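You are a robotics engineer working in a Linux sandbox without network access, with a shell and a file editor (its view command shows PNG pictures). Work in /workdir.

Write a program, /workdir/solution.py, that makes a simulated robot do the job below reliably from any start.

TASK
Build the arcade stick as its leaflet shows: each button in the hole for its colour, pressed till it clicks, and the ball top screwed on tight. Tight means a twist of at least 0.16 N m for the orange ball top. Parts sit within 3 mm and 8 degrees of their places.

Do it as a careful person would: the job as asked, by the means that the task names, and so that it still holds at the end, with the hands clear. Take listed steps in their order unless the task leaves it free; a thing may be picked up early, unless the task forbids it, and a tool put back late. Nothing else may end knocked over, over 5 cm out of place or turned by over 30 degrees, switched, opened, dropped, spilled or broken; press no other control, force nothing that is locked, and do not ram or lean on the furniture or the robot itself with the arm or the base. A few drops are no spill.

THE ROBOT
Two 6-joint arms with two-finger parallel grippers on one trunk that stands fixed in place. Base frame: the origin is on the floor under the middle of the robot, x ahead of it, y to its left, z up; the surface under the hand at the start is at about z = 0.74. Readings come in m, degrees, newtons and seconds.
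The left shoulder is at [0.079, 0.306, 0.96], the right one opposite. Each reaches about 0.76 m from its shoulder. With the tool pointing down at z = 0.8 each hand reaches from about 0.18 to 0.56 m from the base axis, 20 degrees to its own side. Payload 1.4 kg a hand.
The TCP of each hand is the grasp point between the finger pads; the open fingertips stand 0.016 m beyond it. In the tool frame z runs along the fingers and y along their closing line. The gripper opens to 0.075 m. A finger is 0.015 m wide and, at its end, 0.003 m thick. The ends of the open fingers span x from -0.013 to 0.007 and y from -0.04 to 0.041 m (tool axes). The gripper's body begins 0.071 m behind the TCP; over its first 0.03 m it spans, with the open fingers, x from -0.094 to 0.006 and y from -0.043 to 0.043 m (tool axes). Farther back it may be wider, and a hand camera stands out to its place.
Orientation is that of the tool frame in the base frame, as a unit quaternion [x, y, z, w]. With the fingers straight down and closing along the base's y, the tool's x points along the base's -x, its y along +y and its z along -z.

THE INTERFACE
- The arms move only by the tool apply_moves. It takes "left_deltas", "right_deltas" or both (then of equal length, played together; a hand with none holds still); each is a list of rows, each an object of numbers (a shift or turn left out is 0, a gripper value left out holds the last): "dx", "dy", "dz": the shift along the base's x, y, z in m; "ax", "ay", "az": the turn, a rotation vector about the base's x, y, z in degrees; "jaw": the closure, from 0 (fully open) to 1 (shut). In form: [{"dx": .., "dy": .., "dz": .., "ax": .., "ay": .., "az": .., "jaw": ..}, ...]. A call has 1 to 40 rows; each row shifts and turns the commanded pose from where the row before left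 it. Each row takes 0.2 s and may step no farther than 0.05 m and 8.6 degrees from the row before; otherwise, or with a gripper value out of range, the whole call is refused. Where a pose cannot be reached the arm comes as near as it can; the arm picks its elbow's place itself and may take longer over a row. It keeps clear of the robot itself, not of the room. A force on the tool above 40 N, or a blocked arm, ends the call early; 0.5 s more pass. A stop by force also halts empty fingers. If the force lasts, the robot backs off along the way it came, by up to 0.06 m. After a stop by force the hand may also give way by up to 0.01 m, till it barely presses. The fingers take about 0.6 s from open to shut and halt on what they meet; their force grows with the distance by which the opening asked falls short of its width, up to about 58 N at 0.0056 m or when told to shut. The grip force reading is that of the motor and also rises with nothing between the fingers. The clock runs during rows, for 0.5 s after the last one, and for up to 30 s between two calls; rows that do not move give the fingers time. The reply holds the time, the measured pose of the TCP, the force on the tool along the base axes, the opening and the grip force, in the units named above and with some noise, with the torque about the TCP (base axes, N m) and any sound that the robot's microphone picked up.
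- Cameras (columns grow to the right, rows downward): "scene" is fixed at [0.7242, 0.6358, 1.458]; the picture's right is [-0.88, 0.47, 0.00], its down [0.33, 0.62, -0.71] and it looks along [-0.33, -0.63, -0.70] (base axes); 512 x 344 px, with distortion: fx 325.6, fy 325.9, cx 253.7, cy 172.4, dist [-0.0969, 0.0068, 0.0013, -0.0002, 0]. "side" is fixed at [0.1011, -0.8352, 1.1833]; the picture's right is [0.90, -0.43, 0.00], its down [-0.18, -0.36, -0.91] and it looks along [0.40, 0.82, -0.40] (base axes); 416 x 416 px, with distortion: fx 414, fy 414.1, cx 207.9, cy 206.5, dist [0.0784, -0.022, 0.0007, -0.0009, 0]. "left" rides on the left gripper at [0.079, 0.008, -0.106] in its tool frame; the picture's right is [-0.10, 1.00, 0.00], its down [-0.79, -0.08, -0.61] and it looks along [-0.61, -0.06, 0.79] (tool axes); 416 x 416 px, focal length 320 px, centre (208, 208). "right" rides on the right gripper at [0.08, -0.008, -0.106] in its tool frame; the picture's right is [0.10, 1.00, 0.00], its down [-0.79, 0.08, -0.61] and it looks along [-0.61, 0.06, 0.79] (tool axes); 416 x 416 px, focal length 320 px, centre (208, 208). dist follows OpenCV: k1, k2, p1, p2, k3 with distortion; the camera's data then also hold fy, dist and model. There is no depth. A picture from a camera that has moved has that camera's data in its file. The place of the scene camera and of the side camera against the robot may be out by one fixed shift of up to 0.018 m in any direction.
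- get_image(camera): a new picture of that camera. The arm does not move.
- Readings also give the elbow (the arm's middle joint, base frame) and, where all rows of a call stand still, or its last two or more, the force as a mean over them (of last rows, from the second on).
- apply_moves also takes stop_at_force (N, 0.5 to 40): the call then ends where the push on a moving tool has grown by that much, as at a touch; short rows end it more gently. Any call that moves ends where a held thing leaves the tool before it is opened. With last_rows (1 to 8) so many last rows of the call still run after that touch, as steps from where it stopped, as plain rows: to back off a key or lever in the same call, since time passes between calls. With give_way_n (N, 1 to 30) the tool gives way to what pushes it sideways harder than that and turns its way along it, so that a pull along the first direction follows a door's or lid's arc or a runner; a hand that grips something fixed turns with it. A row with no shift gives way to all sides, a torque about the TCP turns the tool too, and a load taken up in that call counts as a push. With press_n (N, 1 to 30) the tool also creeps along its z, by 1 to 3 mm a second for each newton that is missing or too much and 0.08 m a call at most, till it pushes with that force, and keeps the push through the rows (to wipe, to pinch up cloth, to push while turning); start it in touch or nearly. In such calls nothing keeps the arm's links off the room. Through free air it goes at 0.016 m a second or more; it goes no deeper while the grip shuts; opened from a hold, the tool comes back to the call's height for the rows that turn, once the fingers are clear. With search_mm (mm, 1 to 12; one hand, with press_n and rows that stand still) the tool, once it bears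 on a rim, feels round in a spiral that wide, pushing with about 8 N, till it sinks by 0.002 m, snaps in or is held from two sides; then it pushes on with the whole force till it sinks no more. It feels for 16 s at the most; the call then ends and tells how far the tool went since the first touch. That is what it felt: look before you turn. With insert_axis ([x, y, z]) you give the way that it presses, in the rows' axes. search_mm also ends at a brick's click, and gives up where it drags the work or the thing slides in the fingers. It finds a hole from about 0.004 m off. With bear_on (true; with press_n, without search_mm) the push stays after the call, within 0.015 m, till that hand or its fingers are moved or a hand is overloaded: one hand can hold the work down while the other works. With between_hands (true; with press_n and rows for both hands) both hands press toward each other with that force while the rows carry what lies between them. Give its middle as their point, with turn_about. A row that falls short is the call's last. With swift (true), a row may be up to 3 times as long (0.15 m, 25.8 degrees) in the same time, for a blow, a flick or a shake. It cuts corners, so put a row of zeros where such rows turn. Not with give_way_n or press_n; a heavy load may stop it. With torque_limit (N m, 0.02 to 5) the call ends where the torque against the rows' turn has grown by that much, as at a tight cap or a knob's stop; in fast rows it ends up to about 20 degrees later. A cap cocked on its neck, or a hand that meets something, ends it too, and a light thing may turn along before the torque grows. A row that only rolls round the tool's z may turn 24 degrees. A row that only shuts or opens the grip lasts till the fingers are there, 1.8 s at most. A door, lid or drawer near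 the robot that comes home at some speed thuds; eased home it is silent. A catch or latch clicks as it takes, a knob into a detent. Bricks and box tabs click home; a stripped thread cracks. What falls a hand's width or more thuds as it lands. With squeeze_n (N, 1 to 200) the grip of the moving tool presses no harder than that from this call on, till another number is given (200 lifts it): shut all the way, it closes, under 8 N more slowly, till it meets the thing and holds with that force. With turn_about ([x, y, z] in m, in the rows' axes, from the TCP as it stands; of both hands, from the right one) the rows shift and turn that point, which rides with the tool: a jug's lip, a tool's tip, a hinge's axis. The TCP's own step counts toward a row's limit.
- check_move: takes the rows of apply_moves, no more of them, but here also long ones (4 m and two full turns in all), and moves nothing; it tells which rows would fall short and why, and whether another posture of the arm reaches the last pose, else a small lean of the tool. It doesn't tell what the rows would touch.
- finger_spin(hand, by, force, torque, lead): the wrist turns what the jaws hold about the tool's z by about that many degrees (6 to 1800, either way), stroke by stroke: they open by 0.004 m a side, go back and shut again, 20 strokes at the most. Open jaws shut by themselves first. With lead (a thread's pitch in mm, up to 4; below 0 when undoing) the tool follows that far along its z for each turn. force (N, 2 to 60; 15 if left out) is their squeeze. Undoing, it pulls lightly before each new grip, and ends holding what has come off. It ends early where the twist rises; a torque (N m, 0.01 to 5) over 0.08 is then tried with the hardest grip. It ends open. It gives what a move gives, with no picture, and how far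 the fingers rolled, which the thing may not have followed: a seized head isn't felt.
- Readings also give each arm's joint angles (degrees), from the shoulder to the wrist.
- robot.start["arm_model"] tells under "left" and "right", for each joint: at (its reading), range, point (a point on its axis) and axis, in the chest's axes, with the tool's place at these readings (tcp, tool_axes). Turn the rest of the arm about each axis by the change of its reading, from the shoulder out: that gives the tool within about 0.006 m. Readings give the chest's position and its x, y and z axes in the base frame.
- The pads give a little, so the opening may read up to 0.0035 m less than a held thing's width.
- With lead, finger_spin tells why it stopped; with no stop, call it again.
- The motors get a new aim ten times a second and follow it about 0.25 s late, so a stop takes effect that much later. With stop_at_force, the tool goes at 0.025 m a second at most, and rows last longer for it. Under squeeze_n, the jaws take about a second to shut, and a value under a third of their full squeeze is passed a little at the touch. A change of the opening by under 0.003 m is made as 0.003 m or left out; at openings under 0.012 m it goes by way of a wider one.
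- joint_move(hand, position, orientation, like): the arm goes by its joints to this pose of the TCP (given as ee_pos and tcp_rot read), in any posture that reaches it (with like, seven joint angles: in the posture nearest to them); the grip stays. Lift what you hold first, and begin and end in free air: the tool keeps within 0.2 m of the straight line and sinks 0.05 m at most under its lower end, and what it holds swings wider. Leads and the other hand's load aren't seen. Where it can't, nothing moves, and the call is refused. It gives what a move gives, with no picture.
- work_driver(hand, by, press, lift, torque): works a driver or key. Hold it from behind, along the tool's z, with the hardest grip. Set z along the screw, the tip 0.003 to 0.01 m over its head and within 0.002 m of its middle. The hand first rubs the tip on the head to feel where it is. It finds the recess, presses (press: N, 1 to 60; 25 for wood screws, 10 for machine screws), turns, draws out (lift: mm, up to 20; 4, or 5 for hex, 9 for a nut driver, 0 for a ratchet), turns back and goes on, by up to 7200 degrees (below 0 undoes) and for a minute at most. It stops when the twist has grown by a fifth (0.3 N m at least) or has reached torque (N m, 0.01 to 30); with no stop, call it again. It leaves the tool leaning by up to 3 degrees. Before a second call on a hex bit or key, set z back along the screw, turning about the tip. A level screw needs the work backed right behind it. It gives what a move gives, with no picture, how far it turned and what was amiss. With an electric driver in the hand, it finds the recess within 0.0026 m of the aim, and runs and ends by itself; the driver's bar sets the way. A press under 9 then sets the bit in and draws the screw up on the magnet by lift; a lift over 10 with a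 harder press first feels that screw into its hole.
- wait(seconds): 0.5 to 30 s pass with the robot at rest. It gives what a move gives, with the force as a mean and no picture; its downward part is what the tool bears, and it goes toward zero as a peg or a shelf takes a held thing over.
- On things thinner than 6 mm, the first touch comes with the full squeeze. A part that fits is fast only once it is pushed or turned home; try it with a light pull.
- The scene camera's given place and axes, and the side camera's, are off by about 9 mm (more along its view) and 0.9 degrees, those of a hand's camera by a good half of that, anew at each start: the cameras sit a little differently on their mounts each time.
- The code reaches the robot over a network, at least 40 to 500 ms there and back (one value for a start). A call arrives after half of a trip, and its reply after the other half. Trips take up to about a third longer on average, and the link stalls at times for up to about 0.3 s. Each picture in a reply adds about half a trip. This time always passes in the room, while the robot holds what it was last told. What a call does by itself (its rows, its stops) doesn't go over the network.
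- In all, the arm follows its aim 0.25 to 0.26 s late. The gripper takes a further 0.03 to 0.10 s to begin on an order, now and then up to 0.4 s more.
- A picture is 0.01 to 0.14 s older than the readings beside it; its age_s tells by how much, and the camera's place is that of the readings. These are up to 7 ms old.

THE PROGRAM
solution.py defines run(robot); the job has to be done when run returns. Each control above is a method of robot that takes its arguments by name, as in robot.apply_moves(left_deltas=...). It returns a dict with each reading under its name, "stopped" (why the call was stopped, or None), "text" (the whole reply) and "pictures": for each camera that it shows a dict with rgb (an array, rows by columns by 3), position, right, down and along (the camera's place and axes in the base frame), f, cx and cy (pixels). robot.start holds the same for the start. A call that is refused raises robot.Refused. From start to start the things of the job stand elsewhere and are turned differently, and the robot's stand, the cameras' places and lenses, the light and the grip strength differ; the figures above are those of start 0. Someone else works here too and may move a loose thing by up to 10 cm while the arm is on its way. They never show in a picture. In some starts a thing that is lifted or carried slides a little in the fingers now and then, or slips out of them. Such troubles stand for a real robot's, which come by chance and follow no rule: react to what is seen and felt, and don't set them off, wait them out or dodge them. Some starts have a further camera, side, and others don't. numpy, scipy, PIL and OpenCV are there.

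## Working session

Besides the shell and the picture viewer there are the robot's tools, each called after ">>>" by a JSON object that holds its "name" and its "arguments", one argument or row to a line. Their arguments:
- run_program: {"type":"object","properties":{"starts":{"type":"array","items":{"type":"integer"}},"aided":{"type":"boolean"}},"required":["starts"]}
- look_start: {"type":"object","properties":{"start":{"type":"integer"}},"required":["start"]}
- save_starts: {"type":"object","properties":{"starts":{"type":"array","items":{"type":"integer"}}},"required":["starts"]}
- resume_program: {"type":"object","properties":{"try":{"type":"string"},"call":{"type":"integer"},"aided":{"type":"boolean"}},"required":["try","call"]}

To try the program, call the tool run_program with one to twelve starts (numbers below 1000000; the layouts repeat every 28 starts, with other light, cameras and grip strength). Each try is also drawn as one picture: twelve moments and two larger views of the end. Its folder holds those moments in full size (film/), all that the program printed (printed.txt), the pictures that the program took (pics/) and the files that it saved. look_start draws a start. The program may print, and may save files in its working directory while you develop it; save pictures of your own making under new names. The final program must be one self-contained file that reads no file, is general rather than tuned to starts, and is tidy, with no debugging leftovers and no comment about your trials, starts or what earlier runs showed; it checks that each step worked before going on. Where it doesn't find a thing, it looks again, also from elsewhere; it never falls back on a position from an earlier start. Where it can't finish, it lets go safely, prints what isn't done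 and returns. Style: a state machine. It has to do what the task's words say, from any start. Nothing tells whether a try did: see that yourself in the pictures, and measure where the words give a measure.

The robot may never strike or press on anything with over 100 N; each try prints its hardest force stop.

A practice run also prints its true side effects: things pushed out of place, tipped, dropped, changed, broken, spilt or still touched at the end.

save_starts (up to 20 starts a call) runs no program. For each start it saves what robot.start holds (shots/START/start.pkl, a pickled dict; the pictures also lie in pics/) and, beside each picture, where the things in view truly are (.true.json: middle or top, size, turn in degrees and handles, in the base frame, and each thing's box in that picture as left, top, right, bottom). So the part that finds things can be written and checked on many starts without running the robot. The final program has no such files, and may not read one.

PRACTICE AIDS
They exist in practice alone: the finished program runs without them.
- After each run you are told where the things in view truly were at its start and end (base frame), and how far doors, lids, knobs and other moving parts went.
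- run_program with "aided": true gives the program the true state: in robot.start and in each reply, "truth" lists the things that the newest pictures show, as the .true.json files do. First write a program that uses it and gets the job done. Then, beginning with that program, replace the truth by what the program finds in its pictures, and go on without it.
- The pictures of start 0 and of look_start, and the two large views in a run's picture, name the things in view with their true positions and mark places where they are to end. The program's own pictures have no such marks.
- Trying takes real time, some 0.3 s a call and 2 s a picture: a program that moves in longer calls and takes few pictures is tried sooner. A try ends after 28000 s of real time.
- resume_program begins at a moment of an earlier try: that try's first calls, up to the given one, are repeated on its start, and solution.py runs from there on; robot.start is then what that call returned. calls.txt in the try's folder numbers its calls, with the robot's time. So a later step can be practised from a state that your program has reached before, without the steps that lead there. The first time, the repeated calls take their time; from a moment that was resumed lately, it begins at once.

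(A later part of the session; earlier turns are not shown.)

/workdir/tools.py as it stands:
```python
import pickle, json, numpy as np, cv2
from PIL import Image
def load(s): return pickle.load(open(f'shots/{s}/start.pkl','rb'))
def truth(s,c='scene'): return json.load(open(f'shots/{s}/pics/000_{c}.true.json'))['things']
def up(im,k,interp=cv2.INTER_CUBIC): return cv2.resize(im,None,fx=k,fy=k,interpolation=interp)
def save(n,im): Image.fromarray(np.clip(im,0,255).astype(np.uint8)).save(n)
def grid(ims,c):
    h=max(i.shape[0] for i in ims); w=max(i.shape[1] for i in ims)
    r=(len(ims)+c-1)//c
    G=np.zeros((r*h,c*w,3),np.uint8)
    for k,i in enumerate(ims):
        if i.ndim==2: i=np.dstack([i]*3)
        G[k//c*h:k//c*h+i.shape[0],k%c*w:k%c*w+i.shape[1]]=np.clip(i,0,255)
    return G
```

View /workdir/v/a.png

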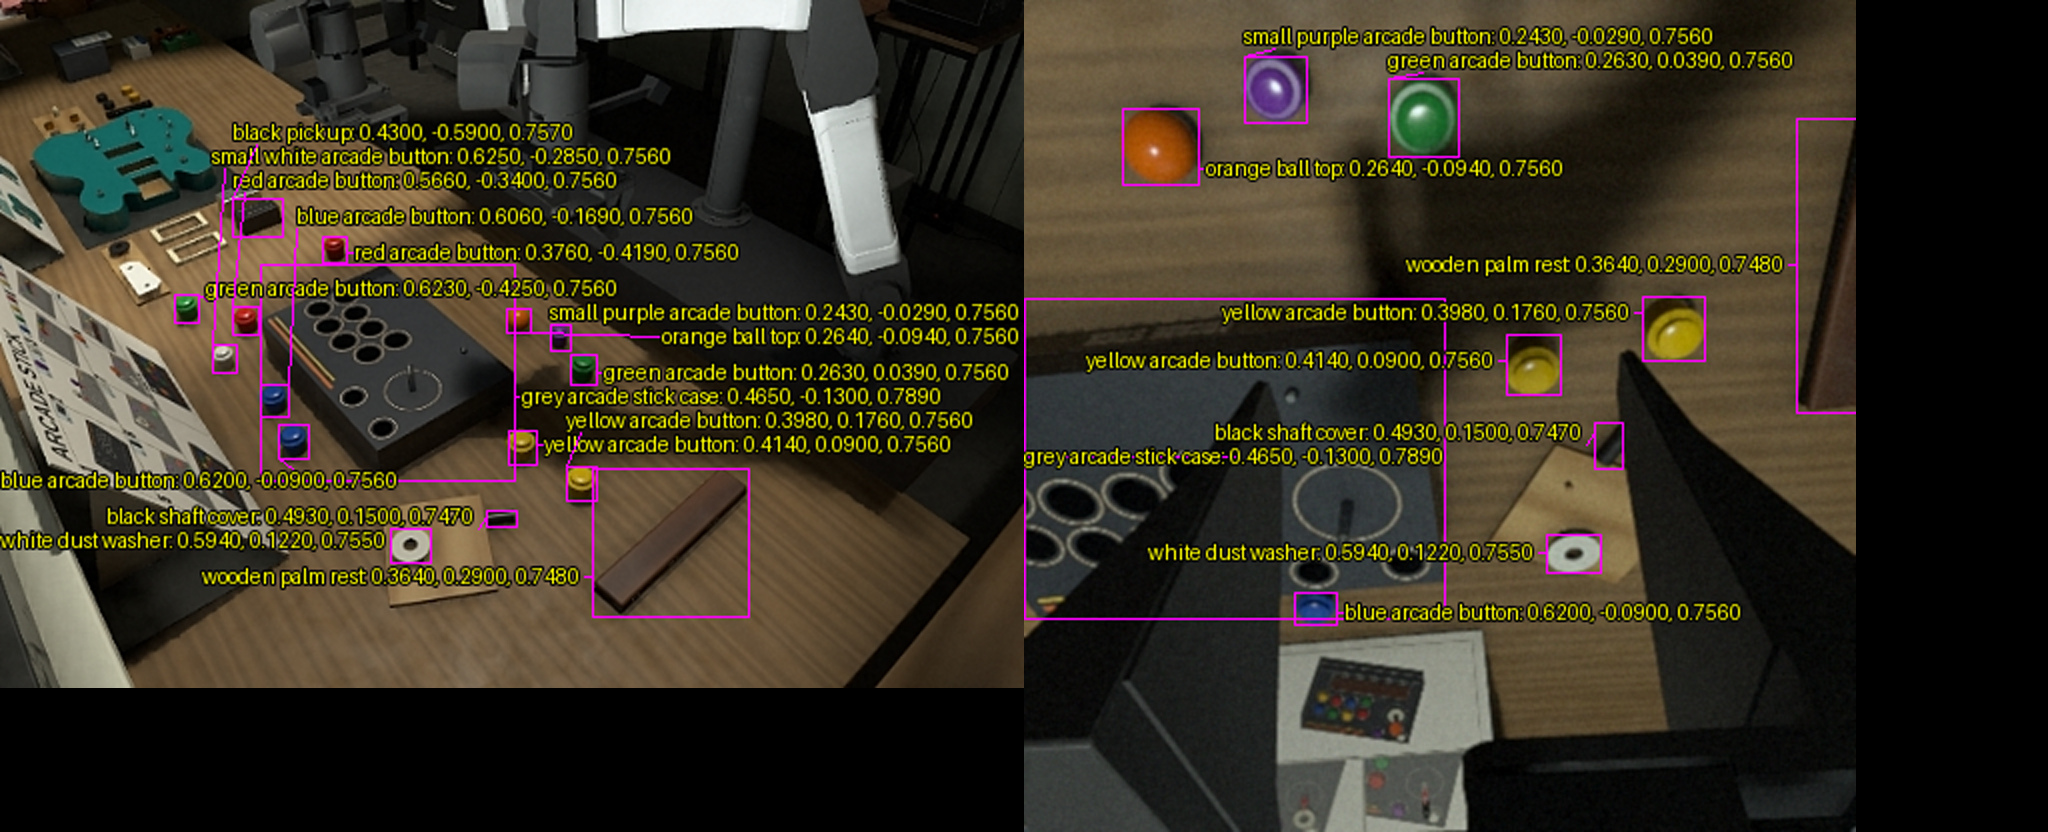

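```bash
cd /workdir; cat > kin.py <<'E'
import numpy as np
from scipy.spatial.transform import Rotation as Rot
def rotm(a,t):
    K=np.array([[0,-a[2],a[1]],[a[2],0,-a[0]],[-a[1],a[0],0]])
    return np.eye(3)+np.sin(t)*K+(1-np.cos(t))*K@K
class Kin:
    def __init__(s,start,h):
        m=start['arm_model'][h]; idx=[0,1,3,4,5,6]
        C=np.array(start['chest axes']).T; c=np.array(start['chest position'])
        s.at=np.array(m['at'])[idx]; s.rng=np.array(m['range'])[idx]
        s.pt=np.array(m['point'])[idx]@C.T+c; s.ax=np.array(m['axis'])[idx]@C.T
        s.ax/=np.linalg.norm(s.ax,axis=1)[:,None]
        s.tcp=C@np.array(m['tcp'])+c; s.R=Rot.from_matrix(C@np.array(m['tool_axes']).T).as_matrix()
    def fk(s,q):
        R=np.eye(3); t=np.zeros(3); P=[];A=[]
        for i in range(6):
            P.append(R@s.pt[i]+t); A.append(R@s.ax[i])
            Ri=rotm(s.ax[i],np.radians(q[i]-s.at[i]))
            t=t+R@(s.pt[i]-Ri@s.pt[i]); R=R@Ri
        return R@s.tcp+t,R@s.R,np.array(P),np.array(A)
    def ik(s,p,R,q0):
        q=np.array(q0,float)
        for it in range(60):
            pp,RR,P,A=s.fk(q)
            e=np.r_[p-pp,0.2*Rot.from_matrix(R@RR.T).as_rotvec()]
            if np.linalg.norm(e)<2e-5: break
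            J=np.vstack([np.cross(A,pp-P).T,0.2*A.T])
            dq=np.degrees(np.linalg.solve(J.T@J+1e-4*np.eye(6),J.T@e))
            dq*=min(1,20/np.abs(dq).max())
            q=np.clip(q+dq,s.rng[:,0],s.rng[:,1])
        return q,np.linalg.norm(e)
def pose(yaw,pitch=0):
    "tool frame: fingers lean by pitch toward heading yaw"
    return Rot.from_euler('z',yaw,degrees=True).as_matrix()@Rot.from_euler('y',-pitch,degrees=True).as_matrix()@np.diag([-1.,1,-1])
E
python3 -c "
from tools import *; from kin import *
np.set_printoptions(precision=4,suppress=True,linewidth=150)
d=load(0)
for h in ['left','right']:
    k=Kin(d,h)
    p,R,P,A=k.fk([0,0,90,90,90,0]); print(p,R,P,A,sep='\n')
k=Kin(d,'left')
for z in [0.76,0.80,0.86,0.92,1.0]:
  for pit in [0,10,20,30,45]:
    ok=[r for r in np.arange(0.05,0.8,0.01) if k.ik(np.array([0.06+r,0.3,z]),pose(0,pit),[0,30,80,60,90,0])[1]<1e-3]
    print(z,pit,min(ok).round(2),max(ok).round(2))
for s in range(28):
    t=truth(s); c=t[0]['centre']
    dl=lambda p:np.hypot(p[0]-0.06,p[1]-0.3); dr=lambda p:np.hypot(p[0]-0.06,p[1]+0.3)
    print(s,'case %.2f %.2f'%(dl(c),dr(c)),' '.join('%s:%.2f%s'%(x['name'].replace(' arcade button','').split()[-1][:3],min(dl(x['centre']),dr(x['centre'])),'LR'[int(dr(x['centre'])<dl(x['centre']))]) for x in t[1:15]))
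"
```

```text
[0.2808 0.3    1.0436]
[[-1.      0.0001 -0.0001]
 [ 0.0001  1.      0.    ]
 [ 0.0001  0.     -1.    ]]
[[0.0599 0.3    0.919 ]
 [0.0799 0.3    0.9599]
 [0.0799 0.3    1.2238]
 [0.325  0.3    1.2839]
 [0.3644 0.3    1.2098]
 [0.3249 0.3    1.1746]]
[[ 0.      0.     -1.    ]
 [ 0.0001  1.      0.    ]
 [ 0.0001  1.      0.    ]
 [ 0.0001  1.     -0.    ]
 [ 1.     -0.0001 -0.0002]
 [ 0.0001 -0.      1.    ]]
[ 0.2809 -0.3     1.0437]
[[-1.      0.0001  0.0002]
 [ 0.0001  1.     -0.    ]
 [-0.0002 -0.     -1.    ]]
[[ 0.0599 -0.3     0.919 ]
 [ 0.0799 -0.3     0.9599]
 [ 0.0799 -0.3     1.2239]
 [ 0.3248 -0.3     1.284 ]
 [ 0.3644 -0.3     1.21  ]
 [ 0.3249 -0.3     1.1747]]
[[ 0.      0.      1.    ]
 [ 0.      1.      0.    ]
 [ 0.      1.      0.    ]
 [ 0.      1.      0.    ]
 [-1.      0.     -0.0001]
 [ 0.0002 -0.     -1.    ]]
0.76 0 0.05 0.49
0.76 10 0.1 0.53
0.76 20 0.14 0.57
0.76 30 0.19 0.61
0.76 45 0.25 0.67
0.8 0 0.05 0.48
0.8 10 0.05 0.52
0.8 20 0.09 0.57
0.8 30 0.15 0.61
0.8 45 0.24 0.67
0.86 0 0.05 0.47
0.86 10 0.05 0.51
0.86 20 0.05 0.55
0.86 30 0.06 0.6
0.86 45 0.13 0.66
0.92 0 0.05 0.44
0.92 10 0.05 0.49
0.92 20 0.05 0.53
0.92 30 0.05 0.58
0.92 45 0.1 0.65
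1.0 0 0.09 0.35
1.0 10 0.07 0.43
1.0 20 0.06 0.49
1.0 30 0.05 0.54
1.0 45 0.05 0.61
0 case 0.60 0.49 cov:0.64L was:0.54L res:0.38L red:0.30R yel:0.54L gre:0.37R blu:0.40R gre:0.31L blu:0.55R red:0.46R yel:0.38L whi:0.30R pur:0.71L top:0.62L
1 case 0.51 0.47 cov:0.43L was:0.58L res:0.54L red:0.70R yel:0.23L gre:0.64R blu:0.59R gre:0.43L blu:0.27R red:0.39R yel:0.30L whi:0.49R pur:0.37L top:0.49L
2 case 0.49 0.52 cov:0.61L was:0.46L res:0.43L red:0.28R yel:0.36L gre:0.34R blu:0.46R gre:0.28L blu:0.53R red:0.47R yel:0.26L whi:0.35R pur:0.37L top:0.59R
3 case 0.58 0.45 cov:0.33L was:0.54L res:0.37L red:0.50R yel:0.35R gre:0.34R blu:0.27R gre:0.62L blu:0.27R red:0.37R yel:0.63L whi:0.57R pur:0.26L top:0.34L
4 case 0.52 0.36 cov:0.40L was:0.54L res:0.26L red:0.56R yel:0.61L gre:0.47R blu:0.25R gre:0.45L blu:0.37R red:0.59R yel:0.41L whi:0.31R pur:0.38L top:0.22L
5 case 0.59 0.44 cov:0.42L was:0.53L res:0.53L red:0.37R yel:0.59R gre:0.58R blu:0.23R gre:0.29R blu:0.47R red:0.49R yel:0.36L whi:0.40R pur:0.63L top:0.31L
6 case 0.58 0.43 cov:0.65L was:0.54L res:0.24L red:0.30R yel:0.48L gre:0.48R blu:0.36R gre:0.33L blu:0.21R red:0.21R yel:0.37L whi:0.55R pur:0.42L top:0.59L
7 case 0.52 0.49 cov:0.52L was:0.56L res:0.23L red:0.30R yel:0.32L gre:0.51R blu:0.30R gre:0.45L blu:0.59R red:0.42R yel:0.38L whi:0.34R pur:0.61R top:0.62R
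8 case 0.56 0.46 cov:0.61L was:0.54L res:0.50L red:0.31R yel:0.32R gre:0.38R blu:0.51R gre:0.42L blu:0.24R red:0.30R yel:0.31L whi:0.57R pur:0.35L top:0.59R
9 case 0.59 0.51 cov:0.47L was:0.59L res:0.51L red:0.25R yel:0.34L gre:0.71R blu:0.63R gre:0.42L blu:0.37R red:0.48R yel:0.42L whi:0.51R pur:0.31R top:0.67R
10 case 0.53 0.35 cov:0.57L was:0.49L res:0.53L red:0.51R yel:0.57R gre:0.43R blu:0.34R gre:0.33L blu:0.34R red:0.58R yel:0.63R whi:0.28R pur:0.51L top:0.45L
11 case 0.59 0.46 cov:0.39L was:0.55L res:0.30L red:0.42R yel:0.46L gre:0.45R blu:0.25R gre:0.56L blu:0.32R red:0.56R yel:0.36L whi:0.24R pur:0.33L top:0.39L
12 case 0.44 0.44 cov:0.48L was:0.49L res:0.41L red:0.64L yel:0.26L gre:0.46R blu:0.30R gre:0.24L blu:0.37R red:0.53R yel:0.54L whi:0.62R pur:0.47L top:0.62L
13 case 0.57 0.46 cov:0.69L was:0.60L res:0.34L red:0.48R yel:0.33L gre:0.25R blu:0.57R gre:0.63R blu:0.32R red:0.37R yel:0.68L whi:0.26R pur:0.44L top:0.68L
14 case 0.59 0.44 cov:0.46L was:0.56L res:0.30L red:0.34R yel:0.41L gre:0.58R blu:0.60R gre:0.33L blu:0.56R red:0.51R yel:0.36L whi:0.57R pur:0.33R top:0.29R
15 case 0.33 0.64 cov:0.45L was:0.46L res:0.44L red:0.51L yel:0.25L gre:0.60L blu:0.56L gre:0.23L blu:0.59L red:0.51L yel:0.22L whi:0.63L pur:0.38L top:0.54L
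16 case 0.52 0.55 cov:0.64L was:0.57L res:0.64L red:0.22R yel:0.55L gre:0.28R blu:0.51R gre:0.24L blu:0.38R red:0.36R yel:0.25L whi:0.45R pur:0.44L top:0.41L
17 case 0.50 0.47 cov:0.41L was:0.52L res:0.54L red:0.62R yel:0.20L gre:0.27R blu:0.44R gre:0.31L blu:0.53R red:0.26R yel:0.34L whi:0.33R pur:0.59L top:0.67R
18 case 0.39 0.47 cov:0.62L was:0.60L res:0.40L red:0.60R yel:0.15L gre:0.62R blu:0.39R gre:0.43L blu:0.46L red:0.62R yel:0.54L whi:0.28R pur:0.51L top:0.29L
19 case 0.61 0.56 cov:0.62L was:0.66L res:0.30L red:0.52R yel:0.37L gre:0.36R blu:0.44R gre:0.52L blu:0.38R red:0.65R yel:0.45L whi:0.31R pur:0.52L top:0.53L
20 case 0.53 0.41 cov:0.33L was:0.54L res:0.45L red:0.20R yel:0.33L gre:0.45R blu:0.33R gre:0.54L blu:0.57R red:0.33R yel:0.20L whi:0.44R pur:0.60R top:0.40L
21 case 0.31 0.74 cov:0.43L was:0.35L res:0.51L red:0.48L yel:0.19L gre:0.19L blu:0.41L gre:0.28L blu:0.45L red:0.54L yel:0.12L whi:0.51L pur:0.44L top:0.34L
22 case 0.54 0.42 cov:0.51L was:0.61L res:0.48L red:0.54R yel:0.36L gre:0.52R blu:0.42R gre:0.41L blu:0.38R red:0.62R yel:0.51L whi:0.47R pur:0.32L top:0.67R
23 case 0.50 0.46 cov:0.64R was:0.57L res:0.35L red:0.18R yel:0.30L gre:0.38R blu:0.62R gre:0.43L blu:0.45R red:0.50R yel:0.32L whi:0.61R pur:0.42L top:0.55L
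24 case 0.62 0.49 cov:0.46L was:0.60L res:0.27L red:0.63R yel:0.42L gre:0.19R blu:0.51R gre:0.61L blu:0.39R red:0.30R yel:0.68L whi:0.37R pur:0.66R top:0.45L
25 case 0.55 0.52 cov:0.51L was:0.62L res:0.34L red:0.63R yel:0.41L gre:0.48R blu:0.65R gre:0.36R blu:0.28R red:0.36R yel:0.32L whi:0.48R pur:0.49L top:0.67R
26 case 0.59 0.44 cov:0.38R was:0.51L res:0.47L red:0.24R yel:0.64L gre:0.44R blu:0.17R gre:0.26L blu:0.58R red:0.54R yel:0.38L whi:0.39R pur:0.41L top:0.61L
27 case 0.68 0.48 cov:0.40L was:0.59L res:0.42L red:0.21R yel:0.31L gre:0.62R blu:0.28R gre:0.34L blu:0.44R red:0.30R yel:0.28L whi:0.35R pur:0.37R top:0.43R
```

```bash
cd /workdir; cat >> tools.py <<'E'
def ray(p,u,v):
    K=np.array([[p['f'],0,p['cx']],[0,p.get('fy',p['f']),p['cy']],[0,0,1]])
    x,y=cv2.undistortPoints(np.array([[[u,v]]],float),K,np.array(p.get('dist',np.zeros(5)),float))[0,0]
    return np.array(p['right'])*x+np.array(p['down'])*y+np.array(p['along'])
def back(p,u,v,z):
    r=ray(p,u,v); c=np.array(p['position']); return c+r*(z-c[2])/r[2]
def tri(obs):
    A=np.zeros((3,3));b=np.zeros(3)
    for p,u,v in obs:
        r=ray(p,u,v); r/=np.linalg.norm(r); M=np.eye(3)-np.outer(r,r); A+=M; b+=M@p['position']
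    return np.linalg.solve(A,b)
E
python3 -c "
from tools import *
np.set_printoptions(precision=3,suppress=True)
d=load(0); P=d['pictures']
print(back(P['scene'],498/3,650/3,0.74), back(P['side'],530/2,390/2,0.74), back(P['side'],762/2,546/2,0.74))
print(tri([(P['scene'],218/3,495/3),(P['side'],638/2,187/2)]))
print('shaft',tri([(P['scene'],637/3,488/3),(P['side'],441/2,355/2)]),tri([(P['scene'],639/3,518/3),(P['side'],440/2,386/2)]))
"
```

```text
[0.68  0.029 0.74 ] [0.717 0.072 0.74 ] [ 0.7  -0.36  0.74]
[0.835 0.035 1.013]
shaft [ 0.524 -0.007  0.847] [ 0.524 -0.008  0.808]
```

```bash
cd /workdir; cat > xlib.py <<'E'
import pickle, time
np.set_printoptions(precision=4,suppress=True,linewidth=170)
class Bot:
    def __init__(s,robot):
        s.r=robot; s.last=robot.start; s.log=[('start',None,robot.start)]
        s.kin={h:Kin(robot.start,h) for h in ('left','right')} if 'arm_model' in robot.start else None
        s.cmd={h:s.pose(h) for h in ('left','right')}
    def pose(s,h):
        return np.array(s.last[h+'_ee_pos']),Rot.from_quat(s.last[h+'_tcp_rot']).as_matrix()
    def call(s,name,**kw):
        t=time.time(); r=getattr(s.r,name)(**kw); s.log.append((name,kw,r))
        if 'left_ee_pos' in r: s.last=r
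        s.dt=time.time()-t
        return r
    def go(s,h,p,R,jaw=None,step=0.04,ang=7,hold=0,show=True,**kw):
        p0,R0=s.cmd[h]; p=np.array(p,float); w=Rot.from_matrix(R@R0.T).as_rotvec(degrees=True)
        n=max(1,int(np.ceil(max(np.linalg.norm(p-p0)/step,np.linalg.norm(w)/ang))))
        row=dict(zip(['dx','dy','dz','ax','ay','az'],map(float,np.r_[(p-p0)/n,w/n])))
        if jaw is not None: row['jaw']=jaw
        r=s.call('apply_moves',**{h+'_deltas':[dict(row) for _ in range(n)]+[{'dx':0.} for _ in range(hold)]},**kw)
        s.cmd[h]=(p,R)
        if show: s.show(h)
        return r
    def show(s,h):
        pm,Rm=s.pose(h); p,R=s.cmd[h]; r=s.last
        print(len(s.log)-1,h,'t',r['clock'],'rt %.1f'%s.dt,'p',pm,'err mm',((pm-p)*1e3).round(1),'deg',Rot.from_matrix(Rm@R.T).as_rotvec(degrees=True).round(1),'F',r[h+'_wrist_force'],'w',r[h+'_gripper_width'],r['stopped'])
    def pic(s,c): return s.call('get_image',camera=c)['pictures'][c]
    def dump(s): pickle.dump(s.log,open('log.pkl','wb'))
E
cat > x1.py <<'E'
def run(robot):
    b=Bot(robot)
    try:
        h='right'
        for p,yaw,pit in [((0.5,-0.28,1.0),0,30),((0.69,-0.27,0.98),0,48),((0.69,-0.27,0.90),0,48),((0.66,-0.15,0.98),5,48),((0.66,-0.15,0.90),5,48),((0.62,-0.25,0.84),0,30),((0.3,-0.3,0.95),0,0)]:
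            r=b.go(h,p,pose(yaw,pit)); print(list(r.keys()), list(r['pictures'])) if p[0]==0.5 else 0
            r=b.call('get_image',camera=h)
            if p[0]==0.5: print(r['text'],list(r.keys()),b.dt); print(b.log[-2][2]['text'])
        h='left'
        for p,yaw,pit in [((0.5,0.2,1.0),-10,30),((0.64,0.02,0.98),-15,52),((0.64,0.02,0.90),-15,52),((0.5,0.2,1.0),-10,30),((0.5,0.2,0.85),-10,10),((0.44,0.28,0.83),-10,0),((0.62,0.12,0.81),-15,35)]:
            b.go(h,p,pose(yaw,pit)); b.pic(h)
    finally: b.dump()
E
cat kin.py xlib.py x1.py > solution.py
```

```text
(no output)
```

>>> {"name": "run_program", "arguments": {
  "starts": [0],
  "aided": true
}}

```text
start 0: the program ran to its end; ended at 24 s after 28 calls; force stops 0; side effects: none; picture: runs/004_start0/film.png
truly, at the start (base frame, m): grey arcade stick case middle [0.509, -0.104, 0.789], turned -93.0 degrees; black shaft cover middle [0.661, 0.073, 0.755], turned -107.0 degrees; white dust washer middle [0.583, 0.175, 0.755], turned -90.0 degrees; wooden palm rest middle [0.439, 0.281, 0.748], turned -1.0 degrees; red arcade button middle [0.356, -0.301, 0.756], turned 46.0 degrees; yellow arcade button middle [0.593, 0.372, 0.756], turned -7.0 degrees; green arcade button middle [0.417, -0.379, 0.756], turned -136.0 degrees; blue arcade button middle [0.417, -0.476, 0.756], turned 83.0 degrees; green arcade button middle [0.295, 0.099, 0.756], turned -25.0 degrees; blue arcade button middle [0.604, -0.377, 0.756], turned -157.0 degrees; red arcade button middle [0.512, -0.377, 0.756], turned -20.0 degrees; yellow arcade button middle [0.398, 0.125, 0.756], turned -175.0 degrees; small white arcade button middle [0.344, -0.201, 0.756], turned 179.0 degrees; small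 purple arcade button middle [0.748, 0.136, 0.756], turned -99.0 degrees; orange ball top middle [0.664, 0.144, 0.756], turned -2.0 degrees; black pickup middle [0.43, -0.54, 0.757], turned -90.0 degrees
truly, at the end (base frame, m): grey arcade stick case middle [0.509, -0.104, 0.789], turned -93.0 degrees; black shaft cover middle [0.661, 0.073, 0.755], turned -107.0 degrees; white dust washer middle [0.583, 0.175, 0.755], turned -90.0 degrees; wooden palm rest middle [0.439, 0.281, 0.748], turned -1.0 degrees; red arcade button middle [0.356, -0.301, 0.756], turned 46.0 degrees; yellow arcade button middle [0.593, 0.372, 0.756], turned -7.0 degrees; green arcade button middle [0.417, -0.379, 0.756], turned -136.0 degrees; blue arcade button middle [0.417, -0.476, 0.756], turned 83.0 degrees; green arcade button middle [0.295, 0.099, 0.756], turned -25.0 degrees; blue arcade button middle [0.604, -0.377, 0.756], turned -157.0 degrees; red arcade button middle [0.512, -0.377, 0.756], turned -20.0 degrees; yellow arcade button middle [0.398, 0.125, 0.756], turned -175.0 degrees; small white arcade button middle [0.344, -0.201, 0.756], turned 179.0 degrees; small purple arcade button middle [0.748, 0.136, 0.756], turned -99.0 degrees; orange ball top middle [0.664, 0.144, 0.756], turned -2.0 degrees; lever parts board middle [0.555, 0.175, 0.747], turned -90.0 degrees
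'truth', 'pictures'] []
taken ['stopped', 'text', 'taken', 'truth', 'pictures'] 0.39173436164855957
clock: 1.8
left_ee_pos: [0.3017, 0.3972, 0.9771]
left_tcp_rot: [-0.001, 1.0, 0.006, 0.0]
left_wrist_force: [-0.2, 0.7, 0.1]
left_ft_torque: [0.0, 0.01, -0.02]
left_gripper_width: 0.0751
left_grip_force: 0.0
left_joint angles: [-18.4, 6.2, 0.0, 98.7, 74.9, 90.7, -18.3]
left_elbow: [0.1059, 0.315, 1.2219]
right_ee_pos: [0.4991, -0.2779, 1.0]
right_tcp_rot: [0.0, 0.965, 0.002, 0.261]
right_wrist_force: [0.9, 1.0, 0.1]
right_ft_torque: [-0.02, 0.02, 0.02]
right_gripper_width: 0.0751
right_grip_force: 0.2
right_joint angles: [3.1, 18.9, 0.0, 80.3, 50.6, 91.4, 2.7]
right_elbow: [0.165, -0.294, 1.2099]
right joints allow a turn about the tool's z of: [120.0, -120.0]
chest position: [-0.0001, 0.0, 0.9599]
chest axes: [[1.0, 0.0, 0.0], [0.0, 1.0, 0.0], [0.0, 0.0, 1.0]]
3 right t 3.5 rt 0.3 p [ 0.6891 -0.2703  0.9821] err mm [-0.9 -0.3  2.1] deg [ 0.3 -0.2 -0.1] F [3.8, 0.0, 0.1] w 0.0751 None
5 right t 4.6 rt 0.2 p [ 0.6927 -0.2687  0.9057] err mm [2.7 1.3 5.7] deg [ 0.3 -0.7  0.1] F [0.2, 0.1, 0.8] w 0.0751 None
7 right t 6.1 rt 0.3 p [ 0.6601 -0.1489  0.9785] err mm [ 0.1  1.1 -1.5] deg [ 0.2 -0.1  0.2] F [1.1, -0.2, 0.7] w 0.0751 None
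9 right t 7.2 rt 0.2 p [ 0.6616 -0.1476  0.9039] err mm [1.6 2.4 3.9] deg [ 0.3 -0.6  0.3] F [2.0, 0.5, 0.8] w 0.0751 None
11 right t 8.7 rt 0.3 p [ 0.6189 -0.2493  0.8414] err mm [-1.1  0.7  1.4] deg [-0.1 -0.4 -0.3] F [-1.9, 0.3, 0.8] w 0.0751 None
13 right t 11.2 rt 0.5 p [ 0.2998 -0.2995  0.9492] err mm [-0.2  0.5 -0.8] deg [-0.1  0.   0.1] F [0.3, 0.6, 0.5] w 0.0751 None
15 left t 13.5 rt 0.4 p [0.4984 0.2008 1.0007] err mm [-1.6  0.8  0.7] deg [-0.3  0.1  0.1] F [-1.2, 0.5, -0.2] w 0.0751 None
17 left t 15.4 rt 0.3 p [0.6387 0.0197 0.983 ] err mm [-1.3 -0.3  3. ] deg [-0.3 -0.2 -0.1] F [-3.2, 1.3, -0.6] w 0.0751 None
19 left t 16.5 rt 0.2 p [0.6409 0.0191 0.902 ] err mm [ 0.9 -0.9  2. ] deg [-0.2  0.1 -0. ] F [1.4, -0.2, 0.9] w 0.0751 None
21 left t 18.6 rt 0.4 p [0.4999 0.1995 0.9984] err mm [-0.1 -0.5 -1.6] deg [ 0.2 -0.2 -0. ] F [2.6, -0.1, 1.4] w 0.0751 None
23 left t 20.1 rt 0.3 p [0.4991 0.199  0.8509] err mm [-0.9 -1.   0.9] deg [ 0.4 -0.2 -0.1] F [1.0, -0.3, -0.1] w 0.0751 None
25 left t 21.4 rt 0.2 p [0.4398 0.2799 0.8282] err mm [-0.2 -0.1 -1.8] deg [0.  0.3 0.1] F [0.3, 0.4, 0.1] w 0.0751 None
27 left t 23.5 rt 0.4 p [0.6207 0.1197 0.8129] err mm [ 0.7 -0.3  2.9] deg [-0.1  0.3 -0.2] F [-0.6, 0.1, 0.1] w 0.0751 None
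```

```bash
cd /workdir; ls runs/004_start0 runs/004_start0/pics | head -60; head -c 1500 runs/004_start0/calls.txt; python3 -c "
from tools import *
L=pickle.load(open('runs/004_start0/log.pkl','rb'))
P=[list(r['pictures'].values())[0] for n,k,r in L if n=='get_image']
save('v/a.png',grid([up(P[i]['rgb'][::-1,::-1],1.6) for i in [1,2,3,4,8,9]],3))
save('v/b.png',grid([up(P[i]['rgb'][::-1,::-1],1.6) for i in [5,6,10,11,12,13]],3))
"
```

```text
runs/004_start0:
calls.txt
film
film.png
log.pkl
pics
printed.txt
solution.py

runs/004_start0/pics:
000_left.json
000_left.png
000_right.json
000_right.png
000_scene.json
000_scene.png
000_side.json
000_side.png
002_right.json
002_right.png
004_right.json
004_right.png
006_right.json
006_right.png
009_right.json
009_right.png
011_right.json
011_right.png
013_right.json
013_right.png
016_right.json
016_right.png
018_left.json
018_left.png
020_left.json
020_left.png
023_left.json
023_left.png
025_left.json
025_left.png
027_left.json
027_left.png
029_left.json
029_left.png
032_left.json
032_left.png
1 1.8 s apply_moves
2 1.9 s get_image
3 3.5 s apply_moves
4 3.6 s get_image
5 4.6 s apply_moves
6 4.7 s get_image
7 6.1 s apply_moves
8 6.2 s get_image
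9 7.2 s apply_moves
10 7.2 s get_image
11 8.7 s apply_moves
12 8.8 s get_image
13 11.2 s apply_moves
14 11.3 s get_image
15 13.5 s apply_moves
16 13.6 s get_image
17 15.4 s apply_moves
18 15.4 s get_image
19 16.5 s apply_moves
20 16.6 s get_image
21 18.6 s apply_moves
22 18.6 s get_image
23 20.1 s apply_moves
24 20.2 s get_image
25 21.4 s apply_moves
26 21.5 s get_image
27 23.5 s apply_moves
28 23.6 s get_image
```

View /workdir/v/a.png

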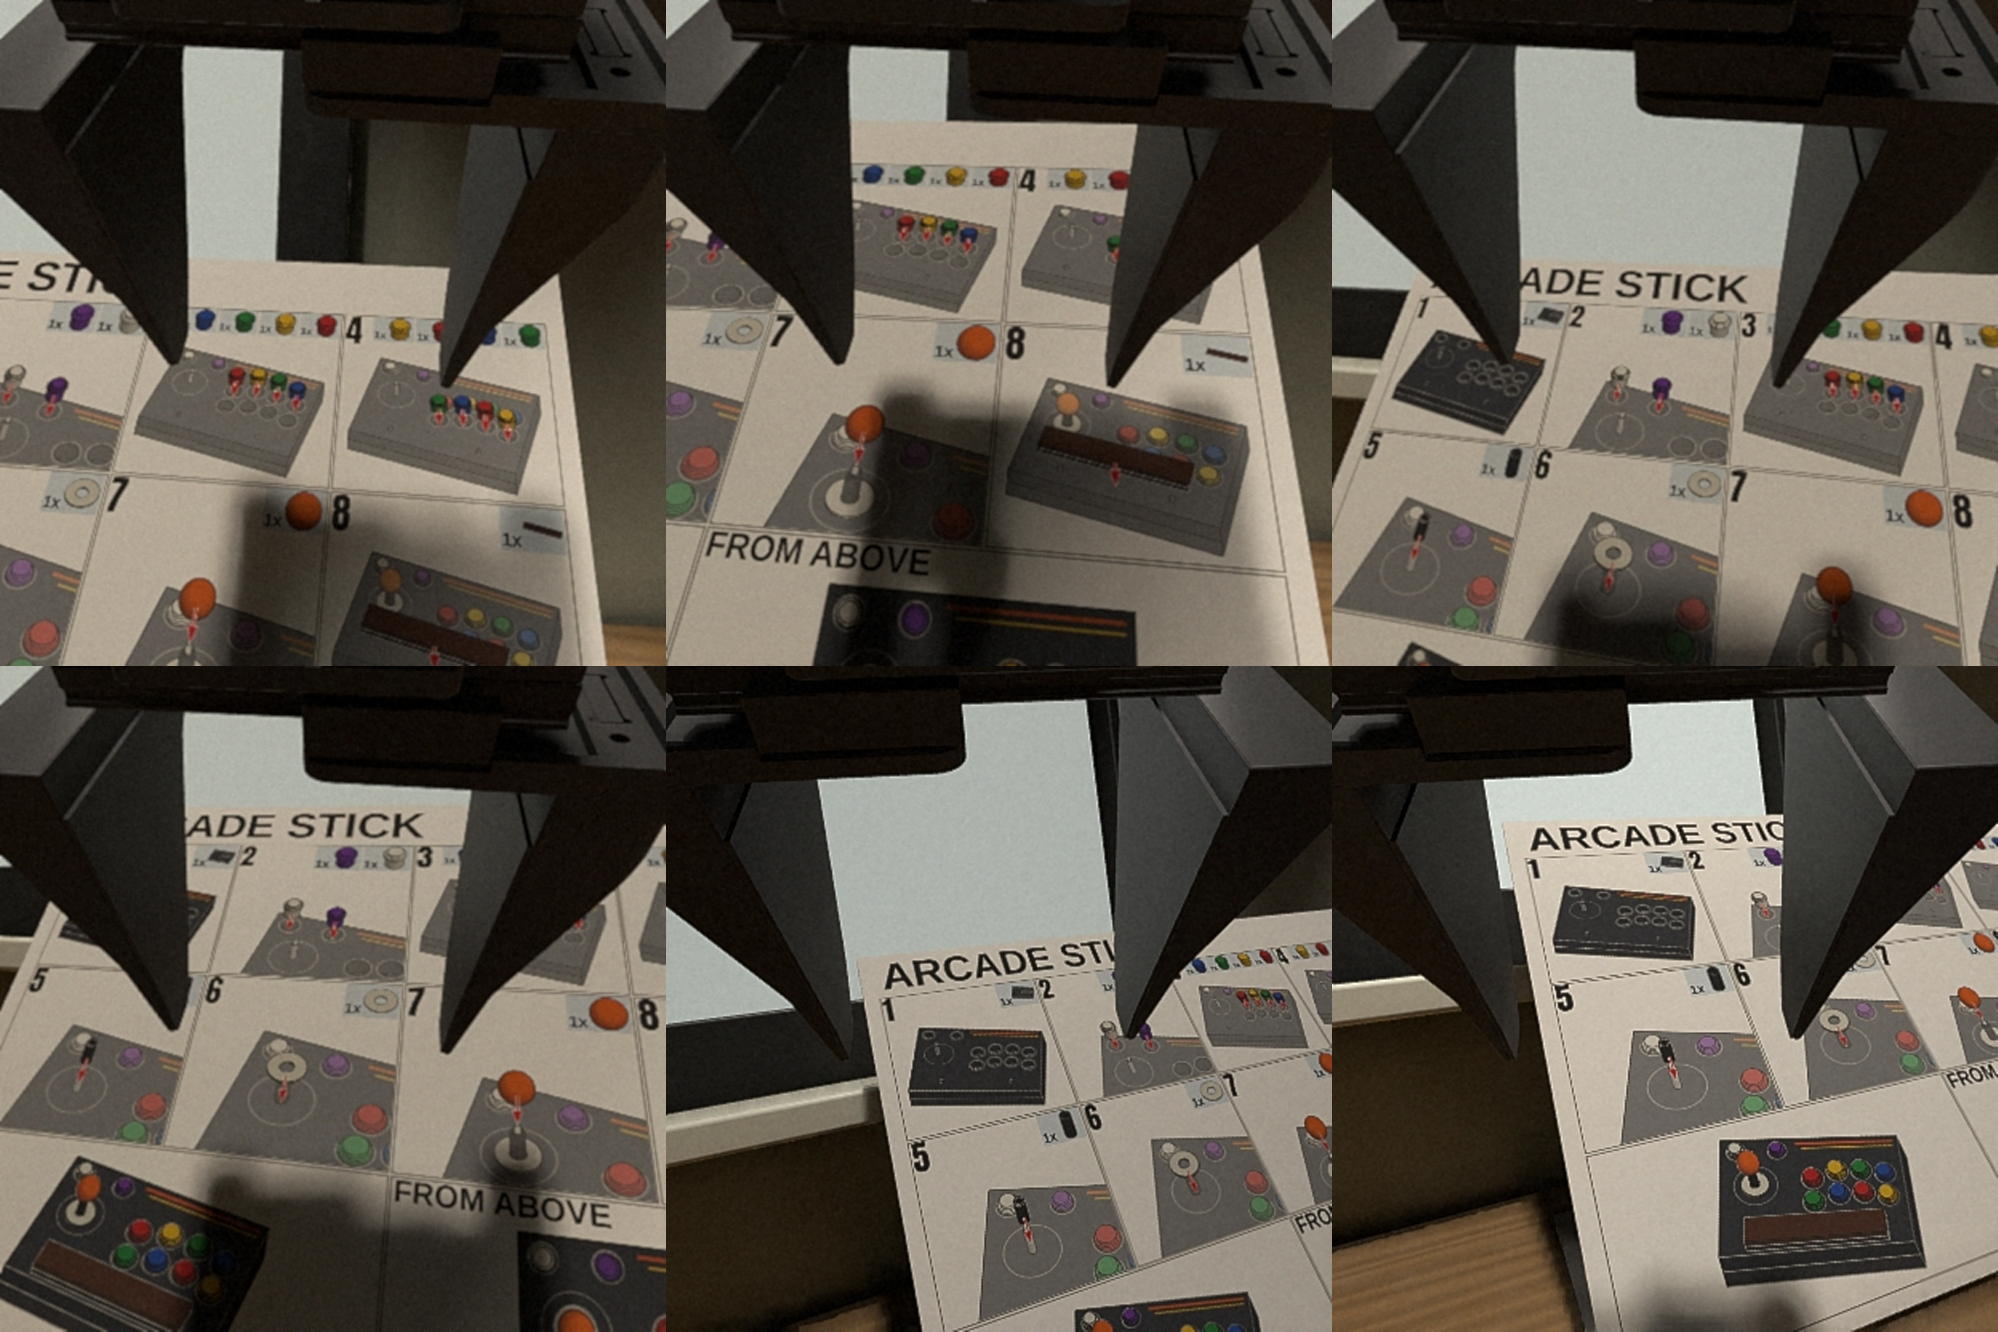

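View /workdir/v/b.png

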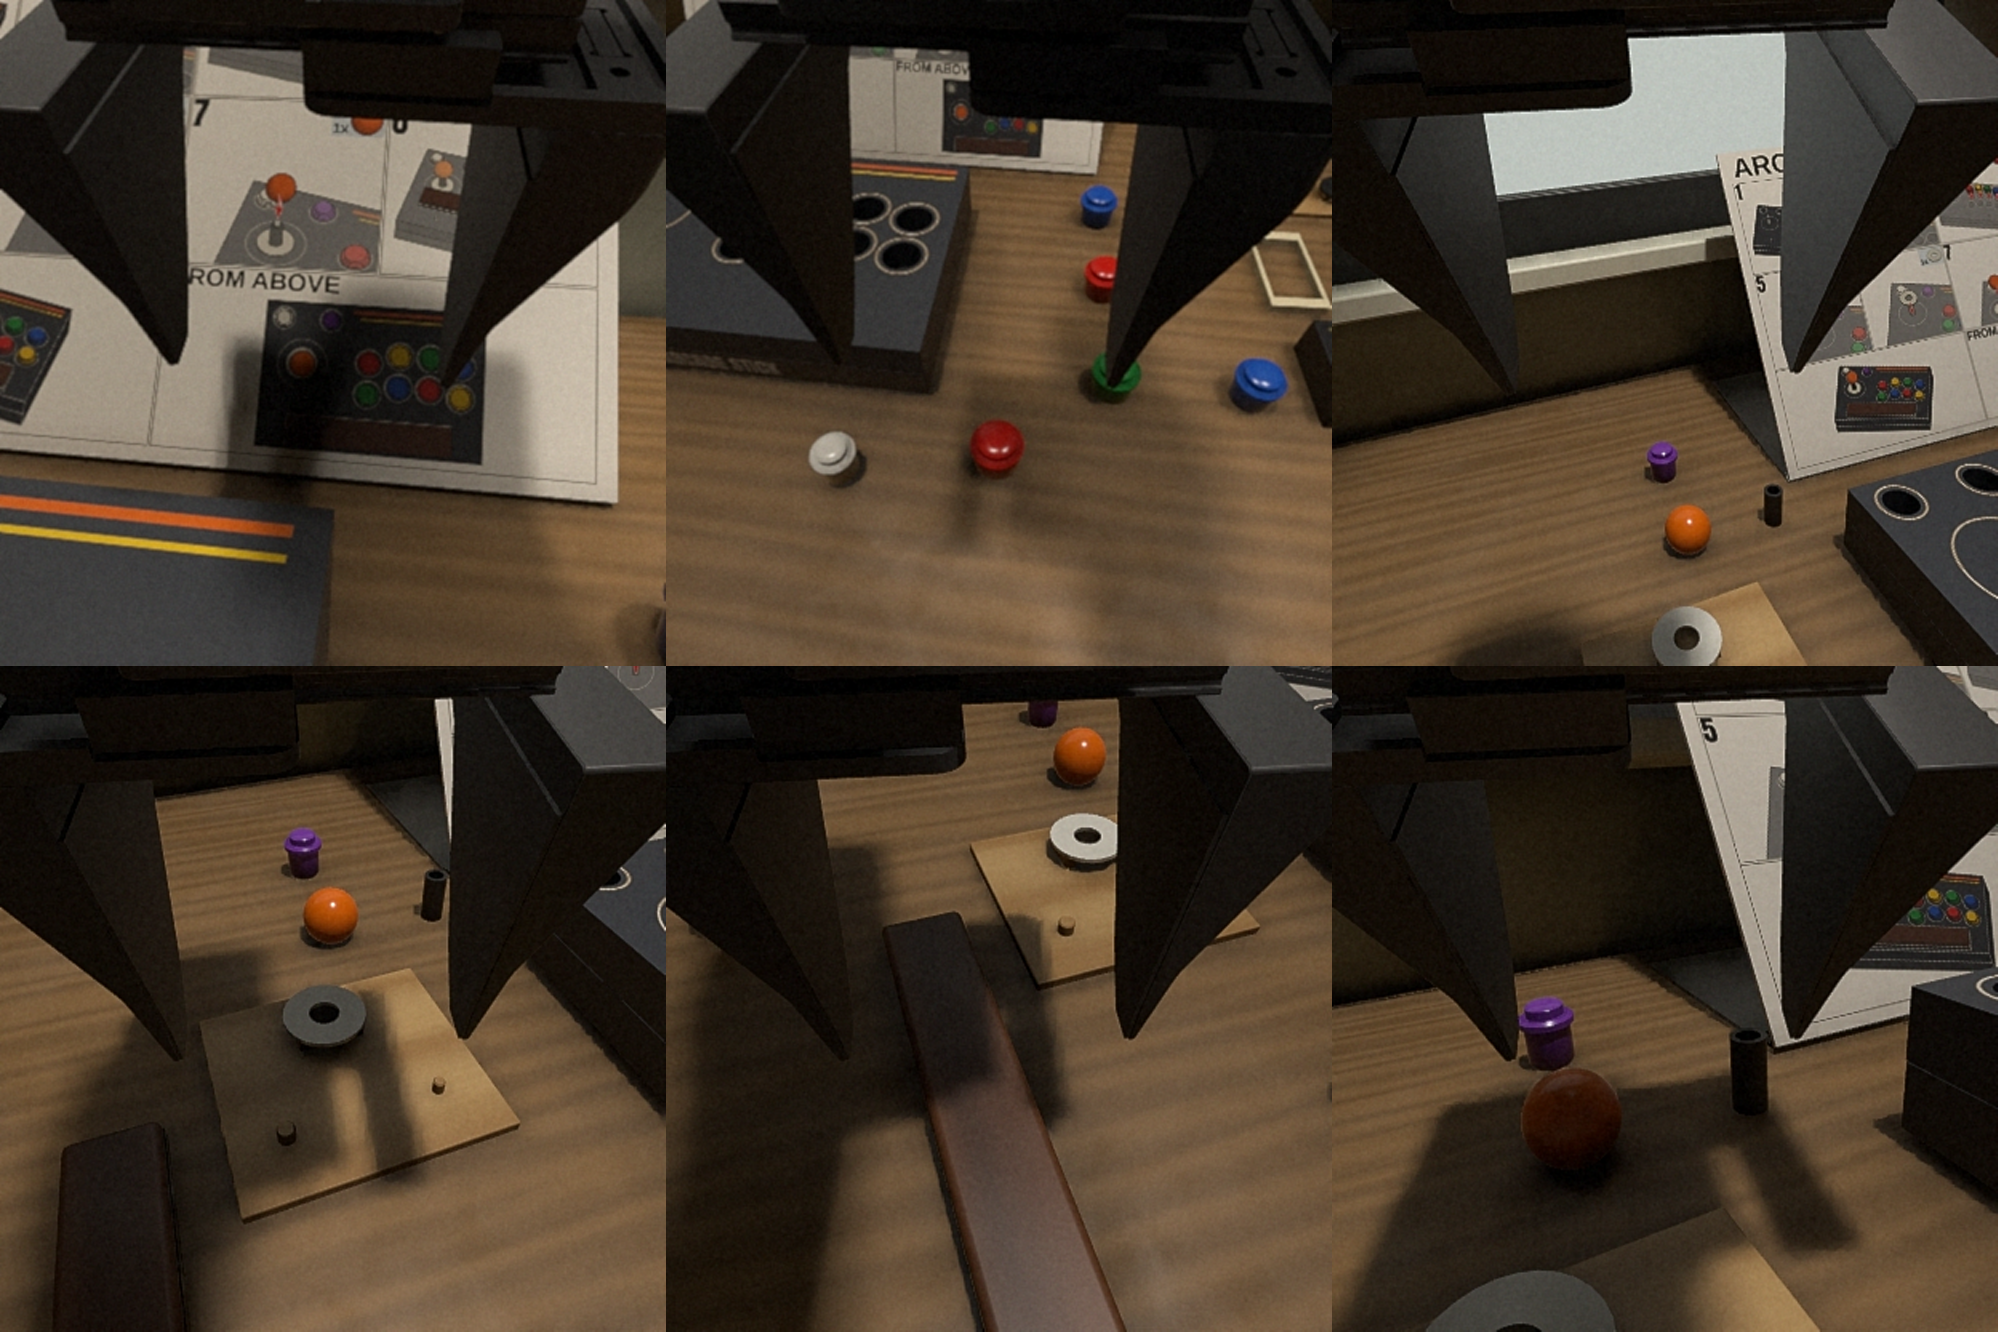

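View /workdir/runs/004_start0/film.png

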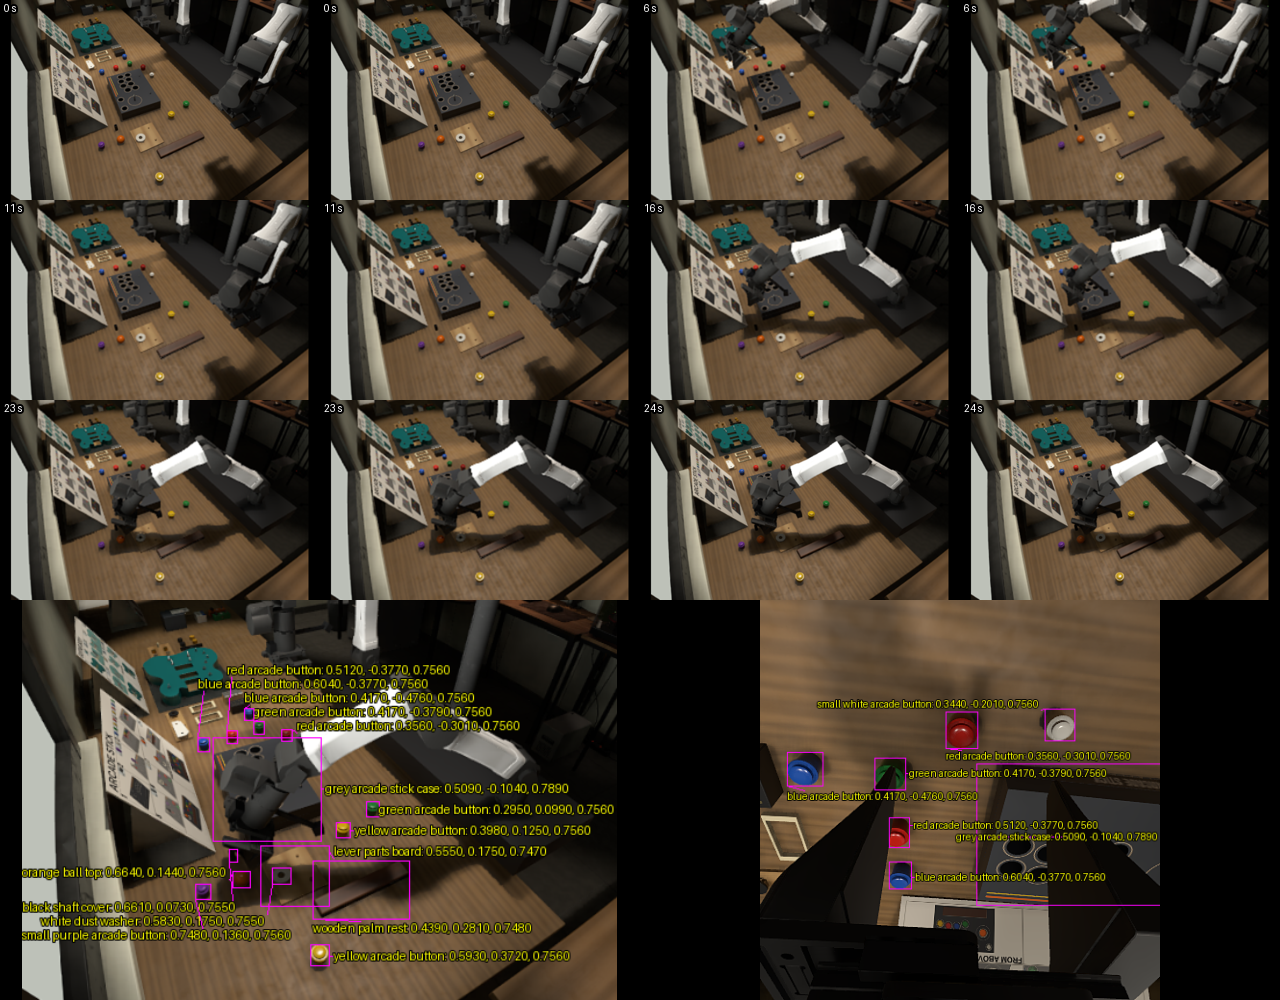

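```bash
cd /workdir; cat >> tools.py <<'E'
def proj(p,X):
    X=np.atleast_2d(X)-np.array(p['position']); R=np.array([p['right'],p['down'],p['along']])
    c=X@R.T; x=c[:,0]/c[:,2]; y=c[:,1]/c[:,2]
    if 'dist' in p:
        k1,k2,p1,p2,k3=p['dist']; r=x*x+y*y; g=1+k1*r+k2*r*r+k3*r**3
        x,y=x*g+2*p1*x*y+p2*(r+2*x*x),y*g+p1*(r+2*y*y)+2*p2*x*y
    return np.c_[x*p['f']+p['cx'],y*p.get('fy',p['f'])+p['cy']]
E
python3 -c "
from tools import *
ims=[]
for s in range(40):
    d=load(s); t={x['name']:x for x in truth(s)}
    if s in (15,21): continue
    best=None
    x0=0.69
    for c,p in d['pictures'].items():
        if c not in('scene','side'): continue
        Y,S=np.meshgrid(np.linspace(0.22,-0.42,320),np.linspace(0.36,-0.06,210))
        X=np.dstack([x0+0.47*S,Y,0.74+0.88*S]).reshape(-1,3)
        uv=proj(p,X).reshape(210,320,2).astype(np.float32)
        im=cv2.remap(p['rgb'],uv[...,0],uv[...,1],cv2.INTER_CUBIC)
        a=np.abs(np.cross(uv[100,161]-uv[100,160],uv[101,160]-uv[100,160]))*(im.sum(2)>0).mean()
        if best is None or a>best[0]: best=(a,im)
    ims.append((best[0],s,best[1]))
ims.sort(key=lambda a:-a[0])
o=[]
for a,s,im in ims[:16]:
    im=up(im,1.5); cv2.putText(im,str(s),(5,25),0,0.8,(255,255,0),2); o.append(im)
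save('v/a.png',grid(o,4))
" 2>/dev/null
```

```text
(no output)
```

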